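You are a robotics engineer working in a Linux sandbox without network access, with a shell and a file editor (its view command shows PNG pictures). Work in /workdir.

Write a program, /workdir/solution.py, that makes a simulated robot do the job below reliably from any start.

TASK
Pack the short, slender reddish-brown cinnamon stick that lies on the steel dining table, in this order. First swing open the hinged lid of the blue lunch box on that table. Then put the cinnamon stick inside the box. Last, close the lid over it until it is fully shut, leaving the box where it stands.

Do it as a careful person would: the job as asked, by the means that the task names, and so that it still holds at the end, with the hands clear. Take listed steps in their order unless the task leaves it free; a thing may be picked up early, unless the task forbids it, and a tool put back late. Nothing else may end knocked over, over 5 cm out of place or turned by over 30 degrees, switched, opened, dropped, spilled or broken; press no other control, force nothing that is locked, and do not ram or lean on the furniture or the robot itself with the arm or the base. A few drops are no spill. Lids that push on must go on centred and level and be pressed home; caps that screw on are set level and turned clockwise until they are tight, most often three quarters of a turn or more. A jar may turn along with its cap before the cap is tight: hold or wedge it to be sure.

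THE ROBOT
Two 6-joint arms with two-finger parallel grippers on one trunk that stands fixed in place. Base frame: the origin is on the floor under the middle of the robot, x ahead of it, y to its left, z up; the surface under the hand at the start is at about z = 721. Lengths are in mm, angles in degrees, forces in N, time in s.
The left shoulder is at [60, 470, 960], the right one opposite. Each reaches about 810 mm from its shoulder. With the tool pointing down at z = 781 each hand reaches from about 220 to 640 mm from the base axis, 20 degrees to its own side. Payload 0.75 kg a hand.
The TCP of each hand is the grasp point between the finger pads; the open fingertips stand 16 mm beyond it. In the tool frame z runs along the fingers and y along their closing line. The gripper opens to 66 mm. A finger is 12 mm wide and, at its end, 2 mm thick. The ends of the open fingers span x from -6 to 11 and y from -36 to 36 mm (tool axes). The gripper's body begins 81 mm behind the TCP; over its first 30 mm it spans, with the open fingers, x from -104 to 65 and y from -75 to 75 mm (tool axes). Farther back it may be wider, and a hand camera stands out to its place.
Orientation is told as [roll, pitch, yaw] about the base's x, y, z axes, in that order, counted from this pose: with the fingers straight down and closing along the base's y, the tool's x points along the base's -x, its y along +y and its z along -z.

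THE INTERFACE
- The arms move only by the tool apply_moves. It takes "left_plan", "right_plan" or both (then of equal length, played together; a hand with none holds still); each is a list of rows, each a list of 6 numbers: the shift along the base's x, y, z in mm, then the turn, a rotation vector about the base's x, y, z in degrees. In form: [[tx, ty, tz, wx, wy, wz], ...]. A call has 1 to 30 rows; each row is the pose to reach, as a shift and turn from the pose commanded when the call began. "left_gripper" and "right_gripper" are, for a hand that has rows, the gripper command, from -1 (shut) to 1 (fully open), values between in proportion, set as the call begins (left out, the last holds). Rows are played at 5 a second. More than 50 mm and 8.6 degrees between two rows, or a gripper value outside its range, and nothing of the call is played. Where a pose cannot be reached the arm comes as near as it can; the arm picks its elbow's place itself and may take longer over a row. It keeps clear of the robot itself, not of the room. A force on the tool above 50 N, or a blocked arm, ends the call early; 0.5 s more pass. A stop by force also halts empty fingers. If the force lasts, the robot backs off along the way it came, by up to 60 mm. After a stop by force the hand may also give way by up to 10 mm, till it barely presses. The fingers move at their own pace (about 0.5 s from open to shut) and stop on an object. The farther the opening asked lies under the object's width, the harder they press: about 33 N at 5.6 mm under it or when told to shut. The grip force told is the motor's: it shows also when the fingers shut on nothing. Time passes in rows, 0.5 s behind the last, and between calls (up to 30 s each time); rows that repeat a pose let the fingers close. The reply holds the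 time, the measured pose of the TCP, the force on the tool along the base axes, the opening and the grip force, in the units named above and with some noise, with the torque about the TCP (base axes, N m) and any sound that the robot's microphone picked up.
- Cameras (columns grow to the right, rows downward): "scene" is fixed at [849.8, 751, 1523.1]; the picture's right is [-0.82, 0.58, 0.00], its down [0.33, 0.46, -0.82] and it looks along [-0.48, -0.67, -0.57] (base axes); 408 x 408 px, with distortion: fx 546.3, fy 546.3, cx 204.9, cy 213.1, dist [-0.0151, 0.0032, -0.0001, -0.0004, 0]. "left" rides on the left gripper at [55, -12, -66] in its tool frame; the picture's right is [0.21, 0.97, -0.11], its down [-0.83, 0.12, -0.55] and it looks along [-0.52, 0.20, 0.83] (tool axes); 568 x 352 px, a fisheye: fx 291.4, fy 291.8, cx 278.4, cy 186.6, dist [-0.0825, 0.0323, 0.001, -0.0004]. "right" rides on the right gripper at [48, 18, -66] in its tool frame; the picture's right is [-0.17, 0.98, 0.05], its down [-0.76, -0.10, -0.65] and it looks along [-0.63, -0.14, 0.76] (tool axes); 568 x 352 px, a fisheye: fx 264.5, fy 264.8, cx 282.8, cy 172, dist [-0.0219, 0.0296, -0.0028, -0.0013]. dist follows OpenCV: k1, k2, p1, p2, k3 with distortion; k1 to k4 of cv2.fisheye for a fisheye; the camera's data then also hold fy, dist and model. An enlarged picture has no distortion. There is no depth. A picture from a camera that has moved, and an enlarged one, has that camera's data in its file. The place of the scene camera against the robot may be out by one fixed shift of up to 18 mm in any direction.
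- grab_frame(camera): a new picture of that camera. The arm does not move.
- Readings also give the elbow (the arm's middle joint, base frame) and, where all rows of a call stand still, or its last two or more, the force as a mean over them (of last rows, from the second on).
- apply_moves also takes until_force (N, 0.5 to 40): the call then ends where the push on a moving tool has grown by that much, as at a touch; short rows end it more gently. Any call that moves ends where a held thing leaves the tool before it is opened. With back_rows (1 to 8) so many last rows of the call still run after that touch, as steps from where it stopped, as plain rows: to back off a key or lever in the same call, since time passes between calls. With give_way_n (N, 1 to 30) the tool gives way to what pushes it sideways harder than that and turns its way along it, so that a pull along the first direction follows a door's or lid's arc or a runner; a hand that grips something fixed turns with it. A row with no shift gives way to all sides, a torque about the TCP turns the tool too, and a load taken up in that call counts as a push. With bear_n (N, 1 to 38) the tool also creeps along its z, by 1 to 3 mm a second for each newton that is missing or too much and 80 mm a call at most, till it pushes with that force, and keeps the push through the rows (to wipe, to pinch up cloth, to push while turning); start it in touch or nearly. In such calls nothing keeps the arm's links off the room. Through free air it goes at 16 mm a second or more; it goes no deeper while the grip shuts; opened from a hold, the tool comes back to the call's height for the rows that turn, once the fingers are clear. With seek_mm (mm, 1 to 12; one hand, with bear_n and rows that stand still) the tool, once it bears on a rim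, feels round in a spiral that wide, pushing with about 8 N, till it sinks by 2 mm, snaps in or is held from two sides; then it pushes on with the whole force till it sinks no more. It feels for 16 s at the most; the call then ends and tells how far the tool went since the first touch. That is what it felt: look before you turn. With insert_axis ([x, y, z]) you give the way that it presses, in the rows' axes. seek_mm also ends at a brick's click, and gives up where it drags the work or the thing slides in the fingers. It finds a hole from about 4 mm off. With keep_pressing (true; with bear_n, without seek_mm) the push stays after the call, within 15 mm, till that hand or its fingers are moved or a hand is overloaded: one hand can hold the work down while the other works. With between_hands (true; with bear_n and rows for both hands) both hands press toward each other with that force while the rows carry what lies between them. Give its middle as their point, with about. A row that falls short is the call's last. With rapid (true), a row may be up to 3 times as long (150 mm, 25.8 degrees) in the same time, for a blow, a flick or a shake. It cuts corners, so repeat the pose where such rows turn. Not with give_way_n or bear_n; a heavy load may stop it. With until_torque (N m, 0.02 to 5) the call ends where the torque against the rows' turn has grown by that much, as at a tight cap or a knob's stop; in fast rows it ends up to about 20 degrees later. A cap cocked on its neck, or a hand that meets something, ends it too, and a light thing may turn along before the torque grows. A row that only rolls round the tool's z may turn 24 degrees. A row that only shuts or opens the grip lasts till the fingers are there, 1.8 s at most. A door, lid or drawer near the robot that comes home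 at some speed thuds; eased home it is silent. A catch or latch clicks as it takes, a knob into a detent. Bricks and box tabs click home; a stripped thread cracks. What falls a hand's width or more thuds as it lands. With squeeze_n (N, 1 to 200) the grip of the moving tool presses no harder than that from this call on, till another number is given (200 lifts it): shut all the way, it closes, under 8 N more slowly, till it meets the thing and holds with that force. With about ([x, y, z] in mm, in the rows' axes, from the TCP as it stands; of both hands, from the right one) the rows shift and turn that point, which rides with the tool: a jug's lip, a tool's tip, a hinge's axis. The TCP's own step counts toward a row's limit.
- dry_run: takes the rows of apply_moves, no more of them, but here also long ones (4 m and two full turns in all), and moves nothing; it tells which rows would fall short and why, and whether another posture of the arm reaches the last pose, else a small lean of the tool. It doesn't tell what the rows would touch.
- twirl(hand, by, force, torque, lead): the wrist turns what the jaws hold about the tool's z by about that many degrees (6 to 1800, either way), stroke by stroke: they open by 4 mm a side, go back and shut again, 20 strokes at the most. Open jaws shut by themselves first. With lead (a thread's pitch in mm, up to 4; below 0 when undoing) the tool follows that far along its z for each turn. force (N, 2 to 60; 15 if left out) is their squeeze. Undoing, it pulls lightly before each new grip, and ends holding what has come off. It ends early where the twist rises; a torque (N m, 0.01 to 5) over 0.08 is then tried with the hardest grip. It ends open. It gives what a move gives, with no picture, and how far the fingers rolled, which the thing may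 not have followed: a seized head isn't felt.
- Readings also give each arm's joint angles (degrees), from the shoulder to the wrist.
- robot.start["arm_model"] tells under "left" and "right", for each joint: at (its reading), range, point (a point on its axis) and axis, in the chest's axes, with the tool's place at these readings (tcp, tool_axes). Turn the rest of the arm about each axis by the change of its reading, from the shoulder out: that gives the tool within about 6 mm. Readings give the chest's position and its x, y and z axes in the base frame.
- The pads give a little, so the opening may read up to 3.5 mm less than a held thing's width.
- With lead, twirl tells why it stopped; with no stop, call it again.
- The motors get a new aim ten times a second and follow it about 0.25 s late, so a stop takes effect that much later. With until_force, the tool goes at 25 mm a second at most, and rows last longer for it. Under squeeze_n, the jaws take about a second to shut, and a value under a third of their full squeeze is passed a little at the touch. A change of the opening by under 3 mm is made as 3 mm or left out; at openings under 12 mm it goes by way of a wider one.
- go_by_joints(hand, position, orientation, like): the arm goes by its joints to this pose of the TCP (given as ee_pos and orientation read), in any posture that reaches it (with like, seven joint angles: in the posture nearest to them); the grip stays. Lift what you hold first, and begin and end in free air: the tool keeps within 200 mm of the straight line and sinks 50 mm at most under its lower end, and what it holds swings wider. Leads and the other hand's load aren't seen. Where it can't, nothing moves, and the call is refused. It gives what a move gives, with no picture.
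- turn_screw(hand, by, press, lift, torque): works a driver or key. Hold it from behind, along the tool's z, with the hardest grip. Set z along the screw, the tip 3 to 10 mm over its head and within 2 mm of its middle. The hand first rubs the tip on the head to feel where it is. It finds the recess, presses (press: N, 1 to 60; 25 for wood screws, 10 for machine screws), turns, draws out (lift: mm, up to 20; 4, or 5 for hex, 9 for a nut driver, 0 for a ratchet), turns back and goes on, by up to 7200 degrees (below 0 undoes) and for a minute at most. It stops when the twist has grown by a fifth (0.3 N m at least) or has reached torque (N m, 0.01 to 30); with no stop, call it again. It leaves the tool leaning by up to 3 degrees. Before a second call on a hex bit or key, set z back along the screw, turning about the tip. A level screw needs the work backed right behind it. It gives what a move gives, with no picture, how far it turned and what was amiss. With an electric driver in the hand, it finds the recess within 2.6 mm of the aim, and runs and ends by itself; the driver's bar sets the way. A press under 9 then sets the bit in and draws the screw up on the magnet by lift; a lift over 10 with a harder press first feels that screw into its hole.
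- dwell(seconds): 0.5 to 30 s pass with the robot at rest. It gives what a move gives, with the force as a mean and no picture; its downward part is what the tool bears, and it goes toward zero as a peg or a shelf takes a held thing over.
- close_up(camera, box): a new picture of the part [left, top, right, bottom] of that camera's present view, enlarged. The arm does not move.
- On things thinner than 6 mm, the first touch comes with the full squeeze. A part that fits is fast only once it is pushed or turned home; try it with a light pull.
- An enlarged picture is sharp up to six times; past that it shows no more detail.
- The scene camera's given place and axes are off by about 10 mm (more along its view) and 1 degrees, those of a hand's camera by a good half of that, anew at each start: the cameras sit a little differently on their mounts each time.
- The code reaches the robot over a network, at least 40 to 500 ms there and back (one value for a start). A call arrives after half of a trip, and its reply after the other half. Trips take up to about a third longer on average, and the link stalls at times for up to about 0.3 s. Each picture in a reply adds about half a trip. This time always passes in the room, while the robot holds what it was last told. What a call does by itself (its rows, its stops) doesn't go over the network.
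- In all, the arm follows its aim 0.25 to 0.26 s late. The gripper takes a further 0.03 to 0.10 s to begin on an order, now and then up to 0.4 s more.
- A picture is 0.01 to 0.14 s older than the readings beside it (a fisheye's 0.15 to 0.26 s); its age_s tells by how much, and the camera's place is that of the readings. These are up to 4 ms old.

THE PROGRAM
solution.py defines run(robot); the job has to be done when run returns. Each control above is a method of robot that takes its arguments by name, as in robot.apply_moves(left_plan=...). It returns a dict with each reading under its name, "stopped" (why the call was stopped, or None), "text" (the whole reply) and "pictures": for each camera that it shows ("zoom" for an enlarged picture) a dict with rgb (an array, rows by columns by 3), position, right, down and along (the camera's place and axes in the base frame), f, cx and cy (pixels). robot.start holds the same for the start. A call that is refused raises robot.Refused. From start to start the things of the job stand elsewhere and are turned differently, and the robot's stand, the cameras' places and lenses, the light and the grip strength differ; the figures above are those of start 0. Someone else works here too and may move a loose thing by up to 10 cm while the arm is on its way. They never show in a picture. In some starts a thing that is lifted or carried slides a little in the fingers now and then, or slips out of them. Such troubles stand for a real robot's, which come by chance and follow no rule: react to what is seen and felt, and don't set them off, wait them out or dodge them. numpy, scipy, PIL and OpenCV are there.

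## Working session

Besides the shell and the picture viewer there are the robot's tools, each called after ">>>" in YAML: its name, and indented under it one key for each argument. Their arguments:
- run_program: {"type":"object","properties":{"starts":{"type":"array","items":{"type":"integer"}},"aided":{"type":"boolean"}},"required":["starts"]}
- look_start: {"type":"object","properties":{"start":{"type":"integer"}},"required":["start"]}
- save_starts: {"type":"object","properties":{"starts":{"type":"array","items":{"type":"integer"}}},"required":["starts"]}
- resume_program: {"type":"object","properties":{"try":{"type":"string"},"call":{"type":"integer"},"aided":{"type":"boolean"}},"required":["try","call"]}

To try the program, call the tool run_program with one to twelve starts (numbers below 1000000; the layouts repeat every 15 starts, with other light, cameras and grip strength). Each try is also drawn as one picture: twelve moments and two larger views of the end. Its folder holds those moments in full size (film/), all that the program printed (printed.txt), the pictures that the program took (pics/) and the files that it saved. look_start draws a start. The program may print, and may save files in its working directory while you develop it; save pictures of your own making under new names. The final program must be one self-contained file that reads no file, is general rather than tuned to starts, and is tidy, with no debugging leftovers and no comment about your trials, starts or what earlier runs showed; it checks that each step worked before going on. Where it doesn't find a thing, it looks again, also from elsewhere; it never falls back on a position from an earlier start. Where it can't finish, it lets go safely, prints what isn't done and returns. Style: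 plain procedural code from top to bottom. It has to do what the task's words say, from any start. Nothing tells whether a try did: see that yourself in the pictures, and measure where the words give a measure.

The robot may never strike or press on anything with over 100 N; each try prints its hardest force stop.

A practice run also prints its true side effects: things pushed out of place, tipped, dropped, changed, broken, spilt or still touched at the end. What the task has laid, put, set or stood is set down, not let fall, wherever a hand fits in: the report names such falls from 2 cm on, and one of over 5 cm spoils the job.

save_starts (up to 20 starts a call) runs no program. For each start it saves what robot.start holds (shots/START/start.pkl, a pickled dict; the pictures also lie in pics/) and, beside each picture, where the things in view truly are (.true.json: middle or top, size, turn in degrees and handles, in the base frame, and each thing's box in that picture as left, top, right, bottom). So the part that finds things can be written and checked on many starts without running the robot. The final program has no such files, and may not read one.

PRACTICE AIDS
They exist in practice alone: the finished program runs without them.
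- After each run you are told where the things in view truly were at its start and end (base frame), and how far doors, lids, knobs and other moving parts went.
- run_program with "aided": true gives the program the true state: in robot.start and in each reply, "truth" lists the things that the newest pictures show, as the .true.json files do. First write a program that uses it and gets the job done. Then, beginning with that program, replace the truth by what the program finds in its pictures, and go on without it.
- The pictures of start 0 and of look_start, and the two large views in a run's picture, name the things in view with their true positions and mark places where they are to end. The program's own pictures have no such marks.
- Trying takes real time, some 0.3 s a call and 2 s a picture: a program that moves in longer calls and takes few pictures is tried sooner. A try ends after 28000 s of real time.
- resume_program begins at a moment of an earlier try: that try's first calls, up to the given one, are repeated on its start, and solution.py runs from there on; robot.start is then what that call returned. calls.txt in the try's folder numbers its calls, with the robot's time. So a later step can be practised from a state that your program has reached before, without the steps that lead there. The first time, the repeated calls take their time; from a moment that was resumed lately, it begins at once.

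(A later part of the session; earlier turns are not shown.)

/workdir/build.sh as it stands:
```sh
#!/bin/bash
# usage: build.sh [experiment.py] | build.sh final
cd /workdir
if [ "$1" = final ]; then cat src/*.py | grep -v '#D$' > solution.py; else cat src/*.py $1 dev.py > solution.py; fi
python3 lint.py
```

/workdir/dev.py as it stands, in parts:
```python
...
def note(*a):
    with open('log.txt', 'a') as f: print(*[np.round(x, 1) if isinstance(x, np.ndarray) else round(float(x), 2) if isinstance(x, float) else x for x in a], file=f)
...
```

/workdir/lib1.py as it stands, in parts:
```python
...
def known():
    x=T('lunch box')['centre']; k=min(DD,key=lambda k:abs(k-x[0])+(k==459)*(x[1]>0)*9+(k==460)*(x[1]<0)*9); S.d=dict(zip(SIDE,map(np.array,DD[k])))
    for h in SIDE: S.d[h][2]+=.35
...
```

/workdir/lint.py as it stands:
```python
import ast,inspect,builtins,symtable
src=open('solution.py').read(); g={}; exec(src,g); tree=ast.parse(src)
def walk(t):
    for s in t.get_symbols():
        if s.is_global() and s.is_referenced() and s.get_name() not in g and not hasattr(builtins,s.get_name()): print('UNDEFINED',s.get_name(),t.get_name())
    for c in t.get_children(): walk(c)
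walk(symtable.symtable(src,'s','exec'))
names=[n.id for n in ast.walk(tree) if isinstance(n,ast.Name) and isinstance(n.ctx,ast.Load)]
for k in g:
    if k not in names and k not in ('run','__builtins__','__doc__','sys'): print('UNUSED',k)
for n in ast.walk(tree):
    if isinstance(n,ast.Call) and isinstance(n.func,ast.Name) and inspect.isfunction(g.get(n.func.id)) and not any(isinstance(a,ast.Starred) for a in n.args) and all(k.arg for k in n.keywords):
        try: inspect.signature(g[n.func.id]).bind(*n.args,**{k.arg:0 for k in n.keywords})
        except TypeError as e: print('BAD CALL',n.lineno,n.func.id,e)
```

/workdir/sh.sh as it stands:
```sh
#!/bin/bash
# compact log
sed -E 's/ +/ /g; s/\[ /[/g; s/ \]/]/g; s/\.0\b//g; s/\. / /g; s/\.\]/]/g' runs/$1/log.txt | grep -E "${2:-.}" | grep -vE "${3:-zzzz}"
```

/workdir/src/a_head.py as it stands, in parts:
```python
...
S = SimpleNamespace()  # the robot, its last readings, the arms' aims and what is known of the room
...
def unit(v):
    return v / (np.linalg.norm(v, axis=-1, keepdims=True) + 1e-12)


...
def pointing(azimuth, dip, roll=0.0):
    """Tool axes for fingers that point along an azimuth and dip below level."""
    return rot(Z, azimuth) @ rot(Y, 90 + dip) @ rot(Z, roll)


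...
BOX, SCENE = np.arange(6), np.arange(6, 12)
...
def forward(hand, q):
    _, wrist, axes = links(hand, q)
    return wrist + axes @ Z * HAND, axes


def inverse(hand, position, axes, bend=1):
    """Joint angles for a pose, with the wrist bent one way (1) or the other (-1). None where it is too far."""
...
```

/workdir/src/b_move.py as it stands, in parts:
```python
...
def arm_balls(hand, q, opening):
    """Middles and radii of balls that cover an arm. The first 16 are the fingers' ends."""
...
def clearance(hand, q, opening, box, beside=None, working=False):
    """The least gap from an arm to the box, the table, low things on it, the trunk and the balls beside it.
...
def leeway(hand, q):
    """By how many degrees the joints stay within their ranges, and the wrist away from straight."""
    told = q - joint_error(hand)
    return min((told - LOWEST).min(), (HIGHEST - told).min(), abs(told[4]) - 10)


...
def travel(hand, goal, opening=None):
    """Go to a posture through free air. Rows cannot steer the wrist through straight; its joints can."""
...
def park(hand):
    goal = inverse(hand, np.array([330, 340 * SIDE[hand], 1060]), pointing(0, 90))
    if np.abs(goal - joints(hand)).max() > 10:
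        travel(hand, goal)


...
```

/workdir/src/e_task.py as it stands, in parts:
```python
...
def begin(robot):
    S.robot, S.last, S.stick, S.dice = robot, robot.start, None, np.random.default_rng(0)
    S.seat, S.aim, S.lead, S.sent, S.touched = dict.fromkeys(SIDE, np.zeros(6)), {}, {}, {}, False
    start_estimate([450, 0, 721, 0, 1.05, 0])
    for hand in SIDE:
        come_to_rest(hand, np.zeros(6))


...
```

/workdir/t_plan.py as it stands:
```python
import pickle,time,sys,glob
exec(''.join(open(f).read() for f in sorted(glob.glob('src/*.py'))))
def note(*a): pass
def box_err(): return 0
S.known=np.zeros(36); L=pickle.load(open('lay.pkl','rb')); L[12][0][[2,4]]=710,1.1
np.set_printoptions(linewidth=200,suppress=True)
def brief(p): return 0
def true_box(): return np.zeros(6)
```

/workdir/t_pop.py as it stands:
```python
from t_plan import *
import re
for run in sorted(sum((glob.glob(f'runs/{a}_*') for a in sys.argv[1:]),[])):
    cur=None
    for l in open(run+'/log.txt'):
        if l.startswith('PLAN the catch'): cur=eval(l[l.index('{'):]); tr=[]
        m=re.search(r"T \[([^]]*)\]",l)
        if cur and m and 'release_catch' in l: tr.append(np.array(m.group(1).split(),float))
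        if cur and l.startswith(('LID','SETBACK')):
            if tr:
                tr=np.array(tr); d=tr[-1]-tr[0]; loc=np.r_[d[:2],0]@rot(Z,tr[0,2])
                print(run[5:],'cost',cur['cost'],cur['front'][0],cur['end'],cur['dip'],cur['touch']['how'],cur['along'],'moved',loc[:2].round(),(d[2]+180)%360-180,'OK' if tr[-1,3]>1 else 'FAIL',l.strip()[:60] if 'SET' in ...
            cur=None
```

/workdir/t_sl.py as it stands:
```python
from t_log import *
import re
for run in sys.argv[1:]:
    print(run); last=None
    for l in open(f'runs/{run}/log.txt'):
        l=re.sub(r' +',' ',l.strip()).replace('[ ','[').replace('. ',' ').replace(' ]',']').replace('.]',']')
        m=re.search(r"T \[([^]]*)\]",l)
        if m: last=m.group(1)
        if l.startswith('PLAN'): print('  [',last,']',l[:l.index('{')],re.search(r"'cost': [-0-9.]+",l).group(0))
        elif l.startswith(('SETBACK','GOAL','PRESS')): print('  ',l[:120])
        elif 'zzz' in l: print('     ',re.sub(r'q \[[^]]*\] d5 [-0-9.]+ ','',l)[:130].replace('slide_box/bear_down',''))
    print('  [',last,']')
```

```bash
cd /workdir && python3 t_sl.py 049_start154 049_start109 049_start164 049_start156 049_start157 049_start159 049_start163; python3 t_pop.py 046 047 048
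```

```text
049_start154
  [ 555 -23 -93 -0 ] PLAN the box's wall  'cost': 117.0
   GOAL [-76 24.9 0] 0 60 [-28.7 15.8 -3.5] (-135, 42, 180, 15, 69)
  [ 529 -1 -101 -0 ] PLAN the box's wall  'cost': 17.0
   GOAL [-13.3 -15.2 0] 1 30.0 [-9.3 -17.7 0] (45, 56, 90, -2, 8)
  [ 526 -18 -104 -0 ] PLAN the catch  'cost': 37.0
  [ 525 -23 -100 -0 ] PLAN the catch  'cost': 58.0
  [ 536 -20 -111 -0 ] PLAN the catch  'cost': 34.0
  [ 533 -26 -115 -0 ] PLAN the box's wall  'cost': 11.0
   GOAL [20.3 -9.9 0] 2 0 [22.6 -10.7 0] (0, 42, 0, 0, 8)
  [ 561 -40 -116 -0 ] PLAN the catch  'cost': 37.0
   SETBACK open_lid stopped in row 2 (left hand): the force on the tool passed its limit at 50 N (the readings are from aft
  [ 569 -53 -125 2.6 ] PLAN the box's wall  'cost': 13.0
   GOAL [-13.1 27.3 31.8] 2 -60 [52.6 -47.8 19.8] (25, 42, 0, 0, 8)
  [ 621 -77 -98 2.6 ] PLAN the lid's rim  'cost': 65.0
   SETBACK pack_stick no arm reaches the stick
   SETBACK pack_stick no arm reaches the stick
   SETBACK pack_stick no arm reaches the stick
   SETBACK pack_stick no arm reaches the stick
   SETBACK pack_stick no arm reaches the stick
   SETBACK pack_stick no arm reaches the stick
   SETBACK pack_stick no arm reaches the stick
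   SETBACK pack_stick no arm reaches the stick
   SETBACK pack_stick no arm reaches the stick
   SETBACK pack_stick no arm reaches the stick
  [ 651 -78 -108 105 ]
049_start109
  [ 555 -23 -93 -0 ] PLAN the box's wall  'cost': 130.0
   GOAL [-76 25.2 0] 0 60 [-36.9 20.2 -4.5] (-135, 42, 270, 25, 72)
  [ 524 -3 -105 -0 ] PLAN the catch  'cost': 50.0
   SETBACK open_lid stopped in row 2 (left hand): the force on the tool passed its limit at 50 N (the readings are from aft
  [ 531 -9 -111 2.6 ] PLAN the box's wall  'cost': 10.0
   GOAL [22.5 -16.6 18.2] 2 -60 [29.2 -14.7 8.9] (0, 42, 0, 0, 8)
  [ 560 -17 -98 2.6 ] PLAN the lid's rim  'cost': 35.0
   SETBACK pack_stick no arm reaches the stick
   SETBACK pack_stick no arm reaches the stick
   SETBACK pack_stick no arm reaches the stick
   SETBACK pack_stick no arm reaches the stick
   SETBACK pack_stick no arm reaches the stick
   SETBACK pack_stick no arm reaches the stick
   SETBACK pack_stick no arm reaches the stick
   SETBACK pack_stick no arm reaches the stick
   SETBACK pack_stick no arm reaches the stick
   SETBACK pack_stick no arm reaches the stick
  [ 572 -19 -97 105 ]
049_start164
  [ 347 -172 157 -0 ] PLAN the box's wall  'cost': 12.0
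   GOAL [-46.1 19.5 0] 1 0 [-46.1 19.5 0] (0, 56, 0, 0, 8)
  [ 300 -152 157 -0 ] PLAN the catch  'cost': 20.0
  [ 300 -154 154 2.6 ] PLAN the box's wall  'cost': 54.0
   GOAL [49 -20.5 2.9] 3 -32 [50.3 -16.6 4] (-165, 80, 0, 2, 28)
  [ 300 -154 154 2.6 ] PLAN the lid's rim  'cost': 30.0
  [ 306 -185 130 77.5 ] PLAN the lid's rim  'cost': 32.0
   SETBACK open_lid the lid did not come up
  [ 282 -208 133 2.6 ] PLAN the box's wall  'cost': 17.0
   GOAL [22.8 49.4 20.8] 0 -60 [34.7 47.1 10.8] (60, 42, 0, 2, 8)
  [ 308 -164 150 2.6 ] PLAN the lid's rim  'cost': 31.0
  [ 316 -172 143 98.1 ] PLAN the stick  'cost': 3.0
  [ 320 -169 143 103.3 ] PLAN the lid's rim  'cost': 2.0
  [ 321 -169 143 2.6 ] PLAN the lid's top  'cost': -42.0
   PRESS 16
  [ 318 -172 144 -0 ] PLAN the box's wall  'cost': 13.0
   GOAL [-12.7 13.6 10] 1 -32 [-13.4 11.4 2.7] (0, 56, 0, 0, 8)
  [ 303 -161 148 -0 ]
049_start156
  [ 349 107 -87 -0 ] PLAN the box's wall  'cost': 19.0
   GOAL [49.1 -10.5 0] 2 19.8 [48.6 -11.9 0] (0, 80, 180, -1, 8)
  [ 401 109 -90 -0 ] PLAN the catch  'cost': 51.0
  [ 406 105 -93 2.6 ] PLAN the lid's rim  'cost': 25.0
  [ 414 101 -92 105 ] PLAN the stick  'cost': 17.0
   SETBACK pack_stick the stick is not where it was
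  [ 414 101 -92 105 ] PLAN the stick  'cost': 17.0
  [ 414 101 -92 105 ] PLAN the lid's rim  'cost': 7.0
  [ 414 103 -93 2.6 ] PLAN the lid's top  'cost': -42.0
   PRESS 32
  [ 415 102 -93 -0 ] PLAN the box's wall  'cost': 24.0
   GOAL [-65.7 3.4 5.3] 0 0 [-64.9 2.8 0] (70, 56, 270, 0, 8)
  [ 350 105 -92 -0 ]
049_start157
  [ 513 224 -66 -0 ] PLAN the box's wall  'cost': 15.0
   GOAL [-64.4 -89.2 0] 0 -19.8 [-64.3 -55.6 0] (70, 42, 90, 0, 8)
  [ 439 187 -63 -0 ] PLAN the box's wall  'cost': 12.0
   GOAL [20.8 -46.7 0] 1 0 [22.7 -44.6 0] (0, 56, 0, 0, 8)
  [ 462 142 -63 -0 ] PLAN the catch  'cost': 23.0
  [ 462 140 -64 2.5 ] PLAN the lid's rim  'cost': 19.0
  [ 465 143 -65 105 ] PLAN the stick  'cost': 1.0
  [ 465 143 -65 105 ] PLAN the lid's rim  'cost': 3.0
  [ 467 142 -65 2.5 ] PLAN the lid's top  'cost': -42.0
   PRESS 4
  [ 467 143 -65 -0 ] PLAN the box's wall  'cost': 9.0
   GOAL [48.8 78.6 -0.8] 2 -19.8 [67.3 59.8 0] (0, 42, 0, 0, 8)
  [ 534 205 -59 -0 ] PLAN the box's wall  'cost': 54.0
   GOAL [-18 16.7 -6.6] 3 32 [-14.3 21.8 -4] (-135, 28, 0, 22, 8)
  [ 533 212 -60 -0 ] PLAN the box's wall  'cost': 48.0
   GOAL [-15.6 7.8 -5.9] 3 32 [-9.4 14.7 -2.7] (-135, 28, 0, 22, 8)
  [ 533 212 -60 -0 ] PLAN the box's wall  'cost': 32.0
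   GOAL [-15.9 6.5 -5.9] 0 60 [-18.7 -1.4 -2] (70, 42, 90, 0, 8)
  [ 518 205 -64 -0 ] PLAN the box's wall  'cost': 44.0
   GOAL [-2.2 17.5 -1.4] 3 32 [-5.8 18.4 -1.5] (-135, 28, 0, 22, 8)
  [ 518 208 -65 -0 ]
049_start159
  [ 484 -109 167 -0 ] PLAN the box's wall  'cost': 43.0
   GOAL [-51.3 47.4 0] 1 30.0 [-61 34.4 0] (-70, 56, 90, 0, 8)
  [ 423 -92 162 -0 ] PLAN the box's wall  'cost': 21.0
   GOAL [-33.8 13.8 0] 1 0 [-33.3 10.7 0] (-70, 56, 90, 0, 8)
  [ 392 -82 162 -0 ] PLAN the catch  'cost': 15.0
  [ 393 -78 163 2.6 ] PLAN the lid's rim  'cost': 58.0
  [ 392 -80 164 105 ] PLAN the stick  'cost': 11.0
  [ 392 -80 164 105 ] PLAN the lid's rim  'cost': 5.0
  [ 392 -80 164 2.6 ] PLAN the lid's top  'cost': -42.0
   PRESS 20
  [ 392 -80 164 -0 ] PLAN the box's wall  'cost': 17.0
   GOAL [95 -30.6 3.5] 3 0 [95.9 -28.2 0] (0, 80, 180, -1, 8)
  [ 488 -107 164 -0 ]
049_start163
  [ 493 -138 -69 -0 ] PLAN the box's wall  'cost': 12.0
   GOAL [-17.9 24 0] 3 -30.0 [-18.3 23.8 0] (-25, 42, 0, 0, 8)
  [ 482 -113 -65 -0 ] PLAN the catch  'cost': 27.0
  [ 487 -121 -62 2.6 ] PLAN the lid's rim  'cost': 27.0
  [ 497 -120 -61 105 ] PLAN the stick  'cost': 5.0
  [ 500 -119 -61 105 ] PLAN the lid's rim  'cost': 5.0
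  [ 503 -119 -63 2.6 ] PLAN the lid's top  'cost': -42.0
   PRESS 24
  [ 503 -119 -62 -0 ] PLAN the box's wall  'cost': 78.0
   GOAL [-8.6 -17.5 -7.5] 0 60 [-18.7 -12.9 -5.8] (-165, 56, 0, 5, 51)
  [ 484 -128 -71 -0 ]Traceback (most recent call last):
  File "/workdir/t_pop.py", line 12, in <module>
    print(run[5:],'cost',cur['cost'],cur['front'][0],cur['end'],cur['dip'],cur['touch']['how'],cur['along'],'moved',loc[:2].round(),(d[2]+180)%360-180,'OK' if tr[-1,3]>1 else 'FAIL',l.strip()[:60] if 'SET' in l else '')
                                                                           ~~~^^^^^^^^^
KeyError: 'touch'
```

```bash
cd /workdir && grep -h "robot's body" runs/0*/log.txt | sed -E 's/ +/ /g' | cut -c1-420 | head -8; grep -l "robot's body" runs/0*/log.txt; grep -ho "out of reach.*" runs/04[5-9]*/log.txt | sed -E 's/[0-9.]+/N/g' | cut -c1-200 | sort | uniq -c | sort -rn | head; ls runs/049_start164 runs/049_start164/film
```

```text
28 left hand would fall short: row 12, 13, 14, 15, 16, 17, 18, 19, 20, 21, 22, 23, 24 (row 12: the arm would meet the robot's body; short by 8.0 mm and 0.0 degrees; no clear posture reaches the last pose from here)
34 left hand would fall short: row 14, 15, 16, 17, 18, 19, 20, 21, 22, 23, 24 (row 14: the arm would meet the robot's body; short by 6.0 mm and 0.0 degrees; no clear posture reaches the last pose from here)
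40 left hand would fall short: row 19, 20, 21, 22, 23, 24 (row 19: the arm would meet the robot's body; short by 6.0 mm and 0.0 degrees; no clear posture reaches the last pose from here)
50 left hand would fall short: row 20, 21, 22, 23, 24 (row 20: the arm would meet the robot's body; short by 12.0 mm and 0.0 degrees; no clear posture reaches the last pose from here; it does with the tool turned by [0.0, 30.0, 0.0] degrees about the base axes)
60 left hand would fall short: row 20, 21, 22, 23, 24 (row 20: the arm would meet the robot's body; short by 5.0 mm and 0.0 degrees; no clear posture reaches the last pose from here; it does with the tool turned by [0.0, 15.0, 0.0] degrees about the base axes)
down 0 left hand would fall short: row 14, 15, 16, 17, 18, 19 (row 14: the arm would meet the robot's body; short by 5.0 mm and 0.0 degrees; no clear posture reaches the last pose from here)
down 90 left hand would fall short: row 13, 14, 15, 16, 17, 18, 19 (row 13: the arm would meet the robot's body; short by 5.0 mm and 0.0 degrees; no clear posture reaches the last pose from here)
down -90 left hand would fall short: row 13, 14, 15, 16, 17, 18, 19 (row 13: the arm would meet the robot's body; short by 4.0 mm and 0.0 degrees; no clear posture reaches the last pose from here)
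runs/034_start6/log.txt
runs/048_start164/log.txt
runs/049_start164/log.txt
     10 out of reach, approached as far as the arm can: row N (row N: the arm would meet the robot's body; short by N mm and N degrees)
      1 out of reach, approached as far as the arm can: row N (row N: the arm is stretched; short by N mm and N degrees)
runs/049_start164:
calls.txt
film
film.png
log.pkl
log.txt
pics
printed.txt
solution.py

runs/049_start164/film:
00_0s.png
01_14s.png
02_68s.png
03_97s.png
04_127s.png
05_161s.png
06_237s.png
07_303s.png
08_377s.png
09_471s.png
10_652s.png
11_728s.png
```

```bash
cd /workdir && grep -H "out of reach" runs/04[5-9]*/log.txt | sed -E 's/ +/ /g; s/out of reach, approached as far as the arm can//' | cut -c1-300; cat runs/034_start6/log.txt | cut -c1-200 | head -30; grep -l "dry_run" e*.py
```

```text
runs/046_start119/log.txt:#31 gaze/travel l [ 280 -140 898] e [-13. 2.3 -16.7] q [ 75 66 14 -15 87 -70] d5 30.44 F [-2 9 -1] 65.9 T [ 347. -172. 157. -0.] 0 left hand : row 24 (row 24: the arm is stretched; short by 3.0 mm and 2.0 degrees)
runs/048_start164/log.txt:#45 settle/glide r [ 253 -195 794] e [-0.3 0. 4.2] q [ 34 21 145 -72 -45 16] d5 0.71 F [-5 -3 8] 0.0 18.4 T [ 318. -128. 157. -0.] 0 right hand : row 5 (row 5: the arm would meet the robot's body; short by 5.0 mm and 0.0 degrees)
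runs/048_start164/log.txt:#46 settle/glide r [ 253 -195 794] e [-0.3 0. 4.2] q [ 34 21 145 -72 -45 15] d5 0.66 F [-4 -4 8] 0.0 18.2 T [ 318. -128. 157. -0.] 0 right hand : row 2 (row 2: the arm would meet the robot's body; short by 4.0 mm and 0.0 degrees)
runs/048_start164/log.txt:#47 settle/glide r [ 253 -195 794] e [-0.3 0. 4.2] q [ 34 21 145 -72 -45 15] d5 0.66 F [-6 -4 8] 0.0 19.0 T [ 318. -128. 157. -0.] 0 right hand : row 2 (row 2: the arm would meet the robot's body; short by 5.0 mm and 0.0 degrees)
runs/049_start164/log.txt:#80 approach/travel r [ 176 -134 855] e [ 4.3 -3.4 3.9] q [ 66 13 116 12 52 -111] d5 0.82 F [1 1 6] 65.4 T [ 300. -154. 154. 2.6] 0 right hand : row 7 (row 7: the arm would meet the robot's body; short by 5.0 mm and 3.0 degrees)
runs/049_start164/log.txt:#82 push_box/glide r [ 177 -134 854] e [12.6 -5.7 32. ] q [ 66 13 116 12 51 -111] d5 0.79 F [1 2 5] 0.0 19.1 T [ 300. -154. 154. 2.6] 0 right hand : row 1 (row 1: the arm would meet the robot's body; short by 6.0 mm and 0.0 degrees)
runs/049_start164/log.txt:#83 settle/glide r [ 177 -134 853] e [12.7 -5.5 60.9] q [ 66 13 116 12 51 -111] d5 2.45 F [2 1 5] 0.0 19.4 T [ 300. -154. 154. 2.6] 0 right hand : row 1 (row 1: the arm would meet the robot's body; short by 5.0 mm and 0.0 degrees)
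runs/049_start164/log.txt:#84 settle/glide r [ 177 -134 853] e [12.7 -5.6 60.9] q [ 66 13 116 12 51 -111] d5 2.49 F [0 0 5] 0.0 18.9 T [ 300. -154. 154. 2.6] 0 right hand : row 1 (row 1: the arm would meet the robot's body; short by 6.0 mm and 0.0 degrees)
runs/049_start164/log.txt:#85 settle/glide r [ 177 -134 853] e [12.7 -5.6 60.9] q [ 66 13 116 12 51 -111] d5 2.49 F [ 0 -1 6] 0.0 18.8 T [ 300. -154. 154. 2.6] 0 right hand : row 1 (row 1: the arm would meet the robot's body; short by 7.0 mm and 0.0 degrees)
runs/049_start164/log.txt:#86 push_box/glide r [ 177 -134 853] e [-50.5 25.1 60.9] q [ 66 13 116 12 51 -111] d5 12.43 F [0 0 5] 0.0 18.9 T [ 300. -154. 154. 2.6] 0 right hand : row 1 (row 1: the arm would meet the robot's body; short by 5.0 mm and 0.0 degrees)
runs/049_start164/log.txt:#87 push_box/glide r [ 177 -134 853] e [-36.8 18.3 15.9] q [ 66 13 116 12 51 -111] d5 8.1 F [0 0 4] 0.0 18.7 T [ 300. -154. 154. 2.6] 0 right hand : row 1 (row 1: the arm would meet the robot's body; short by 6.0 mm and 0.0 degrees)
28 left hand would fall short: row 12, 13, 14, 15, 16, 17, 18, 19, 20, 21, 22, 23, 24 (row 12: the arm would meet the robot's body; short by 8.0 mm and 0.0 degrees; no clear posture reaches the last p
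34 left hand would fall short: row 14, 15, 16, 17, 18, 19, 20, 21, 22, 23, 24 (row 14: the arm would meet the robot's body; short by 6.0 mm and 0.0 degrees; no clear posture reaches the last pose from
40 left hand would fall short: row 19, 20, 21, 22, 23, 24 (row 19: the arm would meet the robot's body; short by 6.0 mm and 0.0 degrees; no clear posture reaches the last pose from here)
50 left hand would fall short: row 20, 21, 22, 23, 24 (row 20: the arm would meet the robot's body; short by 12.0 mm and 0.0 degrees; no clear posture reaches the last pose from here; it does with the
60 left hand would fall short: row 20, 21, 22, 23, 24 (row 20: the arm would meet the robot's body; short by 5.0 mm and 0.0 degrees; no clear posture reaches the last pose from here; it does with the 
down 0 left hand would fall short: row 14, 15, 16, 17, 18, 19 (row 14: the arm would meet the robot's body; short by 5.0 mm and 0.0 degrees; no clear posture reaches the last pose from here)
down 90 left hand would fall short: row 13, 14, 15, 16, 17, 18, 19 (row 13: the arm would meet the robot's body; short by 5.0 mm and 0.0 degrees; no clear posture reaches the last pose from here)
down -90 left hand would fall short: row 13, 14, 15, 16, 17, 18, 19 (row 13: the arm would meet the robot's body; short by 4.0 mm and 0.0 degrees; no clear posture reaches the last pose from here)
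down 175 left hand would fall short: row 1, 2, 3, 4, 5, 6, 7, 8, 9, 10, 11, 12, 13, 14, 15, 16, 17, 18, 19 (row 1: joint 6 at its end (1 is at the shoulder); short by 58.0 mm and 45.0 degrees; no clea
e23.py
```

View /workdir/runs/049_start164/film.png

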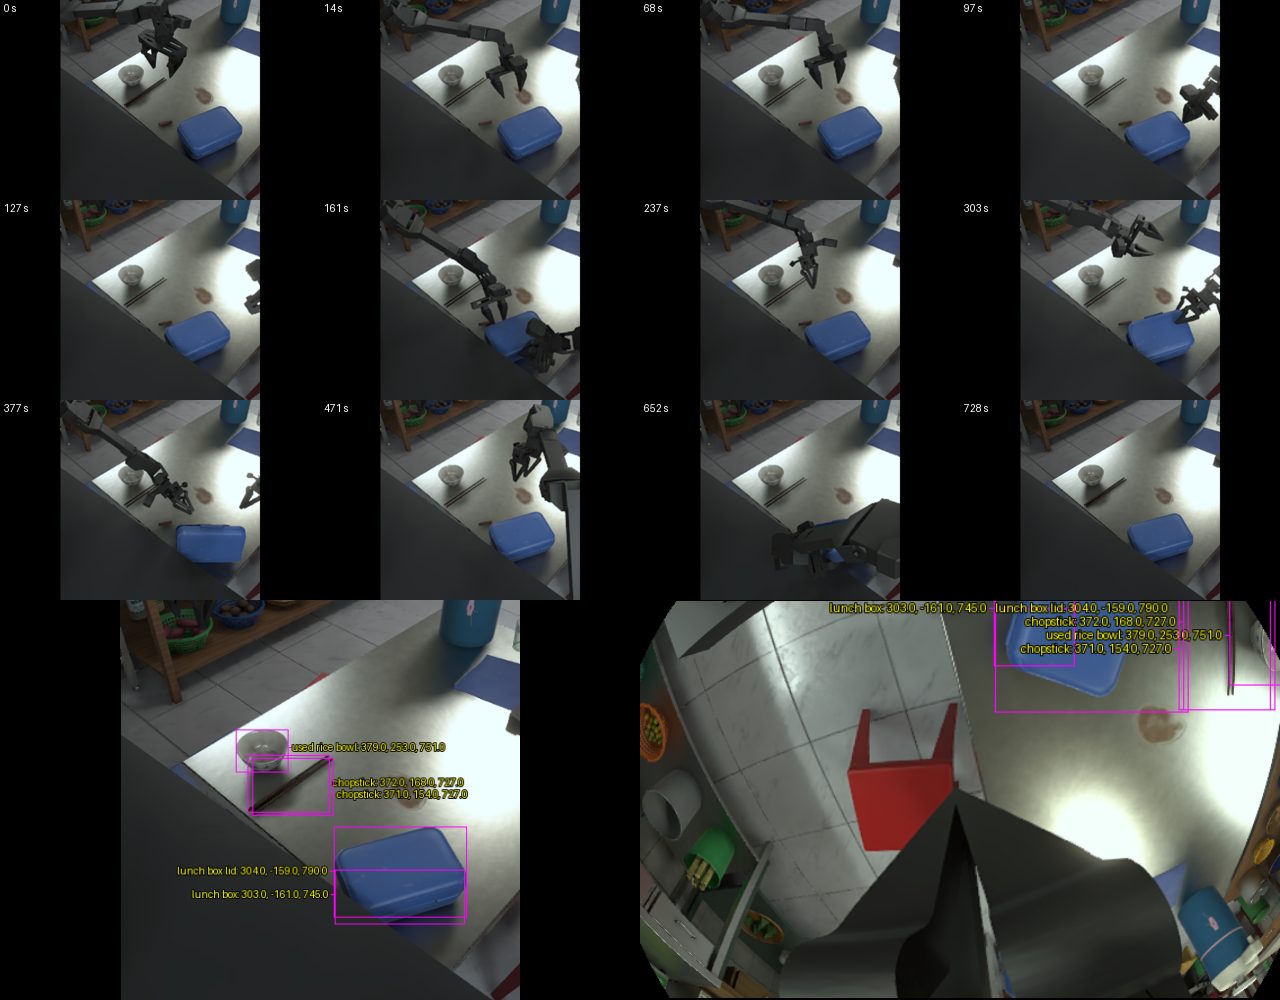

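```bash
cd /workdir && cat > e24.py <<'E'

def experiment(robot):
    import re
    begin(robot); rng=np.random.default_rng(0); out=[]
    S.known[:2]=700,0
    park('left'); hand='right'
    for k in range(26):
        while 1:
            axes=pointing(rng.uniform(-40,160),rng.uniform(25,90),rng.choice([0,90,180,270])); p=np.array([rng.uniform(250,330),rng.uniform(-250,50),950.])
            q=inverse(hand,p,axes)
            if q is not None and leeway(hand,q)>8 and clearance(hand,q,66,S.known[BOX])>50: break
        try: travel(hand,q,[0,66][k%2])
        except Exception as e: note(e); continue
        o,ax=forward(hand,S.sent[hand])
        for way in ([(-200,0,0),(-200,0,-160)],[(-110,0,0),(-110,0,-180)],[(-50,0,0),(-50,0,-200)],[(60,0,-190),(-160,0,-190)]):
            a,b=np.array(way,float); P=np.r_[np.linspace(0*a,a,3)[1:],np.linspace(a,b,28)]
            t=robot.dry_run(right_plan=np.c_[P,0*P].tolist())['text']
            m=re.search(r"\(row (\d+): the arm would meet the robot's body; short by ([0-9.]+)",t)
            if m:
                r=int(m[1])-1; d=unit(P[r]-P[r-1]); p=o+P[r]-d*float(m[2]); q=inverse(hand,p,ax)
                if q is None or r<3: continue
                mid,rad=arm_balls(hand,q,[0,66][k%2]); g=np.maximum(mid[:,0]-180,mid[:,2]-835)-rad; j=g.argmin()
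                note('BODY',k,p.round(),(ax@Z),'gap',g[j],j,mid[j].round())
E
./build.sh e24.py
```

```text
UNUSED experiment
```

>>> run_program:
  starts: [3]
  aided: true

```text
start 3: the program ran to its end; ended at 179 s after 141 calls; force stops 0; side effects: none; picture: runs/050_start3/film.png
truly, at the start (base frame, mm): lunch box lid middle [576.0, -82.0, 789.0], turned to -0.0 degrees (shut 0.0, open 105.0); cinnamon quill middle [361.0, -259.0, 732.0], turned -6.0 degrees; chopstick middle [416.0, 85.0, 729.0], turned -22.0 degrees; chopstick middle [458.0, 101.0, 729.0], turned -16.0 degrees; used rice bowl middle [453.0, 210.0, 753.0], turned -39.0 degrees; lunch box middle [577.0, -80.0, 746.0], turned -27.0 degrees; table drawer middle [415.0, 40.0, 629.0], slid to 0.0 (shut 0.0, open 255.0)
truly, at the end (base frame, mm): lunch box lid middle [576.0, -82.0, 789.0], turned to -0.0 degrees (shut 0.0, open 105.0); cinnamon quill middle [361.0, -259.0, 732.0], turned -6.0 degrees; used rice bowl middle [453.0, 210.0, 753.0], turned -39.0 degrees; chopstick middle [416.0, 85.0, 729.0], turned -22.0 degrees; lunch box middle [577.0, -80.0, 746.0], turned -27.0 degrees; chopstick middle [458.0, 101.0, 729.0], turned -16.0 degrees; table drawer middle [415.0, 40.0, 629.0], slid to 0.0 (shut 0.0, open 255.0)
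truly, parts that move: lunch box lid turns from 0 (shut) to 105 (open) degrees: -0 at the start, -0 to -0 on the way, -0 at the end; table drawer slides from 0 (shut) to 255 (open) mm: 0 at the start, 0 to 0 on the way, 0 at the end
```

```bash
cd /workdir && ./sh.sh 050_start3 BODY | sort -t p -k2 -n | cut -c6- | paste - - 
```

```text
22 [227 -30 773] [0.3 -0.2 -1] gap -33.1 64 [147 -12 800]	21 [233 29 794] [0.5 0.1 -0.9] gap -32.15 66 [147 35 803]
20 [113 26 829] [-0.3 0.4 -0.8] gap -20.71 0 [110 32 814]	6 [241 -159 768] [0.3 -0.1 -1] gap -20.53 52 [127 -106 814]
9 [59 0 843] [-0.6 0.5 -0.6] gap -17.85 52 [137 -105 817]	14 [190 32 861] [0.7 0.5 -0.5] gap -17.67 52 [74 -19 817]
20 [198 26 759] [-0.3 0.4 -0.8] gap -17.62 66 [147 -14 817]	14 [100 32 862] [0.7 0.5 -0.5] gap -16.89 52 [-16 -19 818]
10 [115 -237 845] [-0.3 0.7 -0.6] gap -16.79 52 [153 -362 818]	14 [250 32 863] [0.7 0.5 -0.5] gap -15.89 52 [134 -19 819]
21 [83 29 837] [0.5 0.1 -0.9] gap -15.84 6 [76 62 819]	3 [118 -85 842] [-0.2 0.8 -0.6] gap -15.07 66 [113 -169 820]
21 [173 29 835] [0.5 0.1 -0.9] gap -13.92 6 [166 62 817]	4 [80 49 839] [0 0.4 -0.9] gap -13.47 3 [79 48 822]
22 [143 -30 839] [0.3 -0.2 -1] gap -13.46 2 [140 -30 822]	22 [53 -30 840] [0.3 -0.2 -1] gap -13.17 2 [50 -30 822]
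17 [82 -32 840] [0.3 0.4 -0.9] gap -13.11 6 [54 -14 822]	17 [232 -32 812] [0.3 0.4 -0.9] gap -12.88 66 [167 -88 821]
14 [320 32 755] [0.7 0.5 -0.5] gap -12.86 69 [205 -45 844]	2 [207 -243 766] [-0.2 0.1 -1] gap -12.81 60 [166 -251 822]
17 [172 -32 841] [0.3 0.4 -0.9] gap -12.59 6 [144 -14 822]	18 [57 -29 839] [-0.1 0 -1] gap -12.29 3 [64 -29 823]
18 [147 -29 839] [-0.1 0 -1] gap -12.03 3 [154 -29 823]	23 [93 27 840] [0.2 -0.2 -1] gap -11.89 5 [116 52 823]
13 [71 33 859] [0.2 0.7 -0.7] gap -11.37 6 [75 18 824]	19 [130 17 840] [-0.7 0.4 -0.6] gap -11.22 7 [139 50 824]
24 [76 -123 840] [0.1 -0.1 -1] gap -11.21 1 [76 -125 824]	13 [161 33 859] [0.2 0.7 -0.7] gap -11.07 6 [165 18 824]
4 [170 49 839] [0 0.4 -0.9] gap -10.93 3 [169 48 822]	24 [166 -123 840] [0.1 -0.1 -1] gap -10.76 1 [166 -125 824]
5 [193 -137 829] [-0.3 0.1 -0.9] gap -10.73 3 [164 -115 824]	16 [84 -21 841] [-0.1 -0 -1] gap -10.57 0 [84 -20 824]
23 [183 27 840] [0.2 -0.2 -1] gap -10.51 0 [166 -1 824]	17 [270 -32 764] [0.3 0.4 -0.9] gap -9.91 50 [170 -52 816]
0 [138 -9 837] [0 0.7 -0.7] gap -9.9 0 [140 1 825]	4 [230 49 763] [0 0.4 -0.9] gap -9.72 50 [155 -10 825]
16 [174 -21 841] [-0.1 -0 -1] gap -9.48 7 [170 -29 826]	7 [171 -74 844] [0.1 0.1 -1] gap -8.52 6 [139 -61 826]
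7 [81 -74 844] [0.1 0.1 -1] gap -8.52 6 [49 -61 826]	11 [327 -182 763] [0.7 0.4 -0.6] gap -8.4 69 [210 -248 859]
9 [149 0 839] [-0.6 0.5 -0.6] gap -8.38 4 [163 33 827]	6 [91 -159 842] [0.3 -0.1 -1] gap -8.34 0 [95 -158 827]
1 [110 -86 845] [-0.3 0.3 -0.9] gap -8.18 7 [131 -60 827]	0 [198 -9 824] [0 0.7 -0.7] gap -7.75 42 [162 -117 827]
8 [76 -134 843] [0.4 0.2 -0.9] gap -7.49 3 [84 -139 828]	8 [166 -134 843] [0.4 0.2 -0.9] gap -6.9 1 [170 -130 828]
3 [208 -85 843] [-0.2 0.8 -0.6] gap -6.58 6 [173 -87 828]	1 [200 -86 841] [-0.3 0.3 -0.9] gap -6.57 4 [173 -109 827]
2 [119 -243 845] [-0.2 0.1 -1] gap -5.59 0 [117 -243 829]	24 [221 -123 766] [0.1 -0.1 -1] gap -5.58 54 [107 -93 829]
23 [243 27 780] [0.2 -0.2 -1] gap -5.23 52 [161 121 830]	12 [155 -222 843] [0.5 -0.3 -0.8] gap -5.18 2 [167 -220 830]
7 [252 -74 753] [0.1 0.1 -1] gap -4.92 50 [168 -63 830]	25 [69 -176 849] [-0.4 0.2 -0.9] gap -4.79 6 [53 -206 830]
15 [242 -62 767] [0 0.1 -1] gap -4.53 66 [175 -94 813]	9 [209 0 834] [-0.6 0.5 -0.6] gap -4.33 3 [175 -11 831]
10 [205 -237 795] [-0.3 0.7 -0.6] gap -4.3 32 [176 -343 824]	25 [159 -176 849] [-0.4 0.2 -0.9] gap -4.27 6 [143 -206 831]
12 [65 -222 844] [0.5 -0.3 -0.8] gap -4.18 2 [77 -220 831]	9 [212 0 755] [-0.6 0.5 -0.6] gap -4.16 7 [176 -13 751]
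21 [277 29 771] [0.5 0.1 -0.9] gap -4.11 67 [176 32 805]	11 [113 -182 868] [0.7 0.4 -0.6] gap -3.69 6 [111 -192 831]
8 [226 -134 796] [0.4 0.2 -0.9] gap -3.5 20 [176 -136 824]	12 [302 -222 757] [0.5 -0.3 -0.8] gap -3.22 33 [177 -184 797]
0 [246 -9 743] [0 0.7 -0.7] gap -3.11 65 [177 -82 780]	15 [175 -62 848] [0 0.1 -1] gap -3.1 2 [147 -46 832]
15 [85 -62 849] [0 0.1 -1] gap -2.9 7 [105 -90 832]	5 [224 -137 767] [-0.3 0.1 -0.9] gap -2.28 21 [178 -137 830]
11 [203 -182 863] [0.7 0.4 -0.6] gap -2.11 14 [176 -213 833]	3 [236 -85 751] [-0.2 0.8 -0.6] gap -2.11 40 [178 -151 824]
22 [203 -30 806] [0.3 -0.2 -1] gap -1.92 64 [123 -12 833]	4 [254 49 748] [0 0.4 -0.9] gap -1.69 50 [178 -10 810]
16 [232 -21 746] [-0.1 -0 -1] gap -1.63 50 [157 -21 833]	6 [304 -159 766] [0.3 -0.1 -1] gap -1.19 54 [179 -155 813]
23 [291 27 752] [0.2 -0.2 -1] gap -1.09 54 [179 81 803]	15 [235 -62 793] [0 0.1 -1] gap -1.04 22 [173 -40 834]
8 [286 -134 767] [0.4 0.2 -0.9] gap -0.94 41 [168 -158 834]	16 [234 -21 748] [-0.1 -0 -1] gap -0.23 50 [160 -21 835]
11 [263 -182 849] [0.7 0.4 -0.6] gap 0.08 40 [153 -208 835]	12 [215 -222 820] [0.5 -0.3 -0.8] gap 0.62 42 [135 -142 836]
1 [217 -86 760] [-0.3 0.3 -0.9] gap 1.69 20 [182 -136 810]	25 [207 -176 770] [-0.4 0.2 -0.9] gap 1.84 20 [182 -233 818]
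18 [206 -29 755] [-0.1 0 -1] gap 2.48 36 [182 -38 837]	7 [231 -74 804] [0.1 0.1 -1] gap 3.08 14 [183 -60 816]
6 [181 -159 831] [0.3 -0.1 -1] gap 4.21 1 [184 -161 815]	10 [222 -237 767] [-0.3 0.7 -0.6] gap 6.22 42 [174 -309 841]
```

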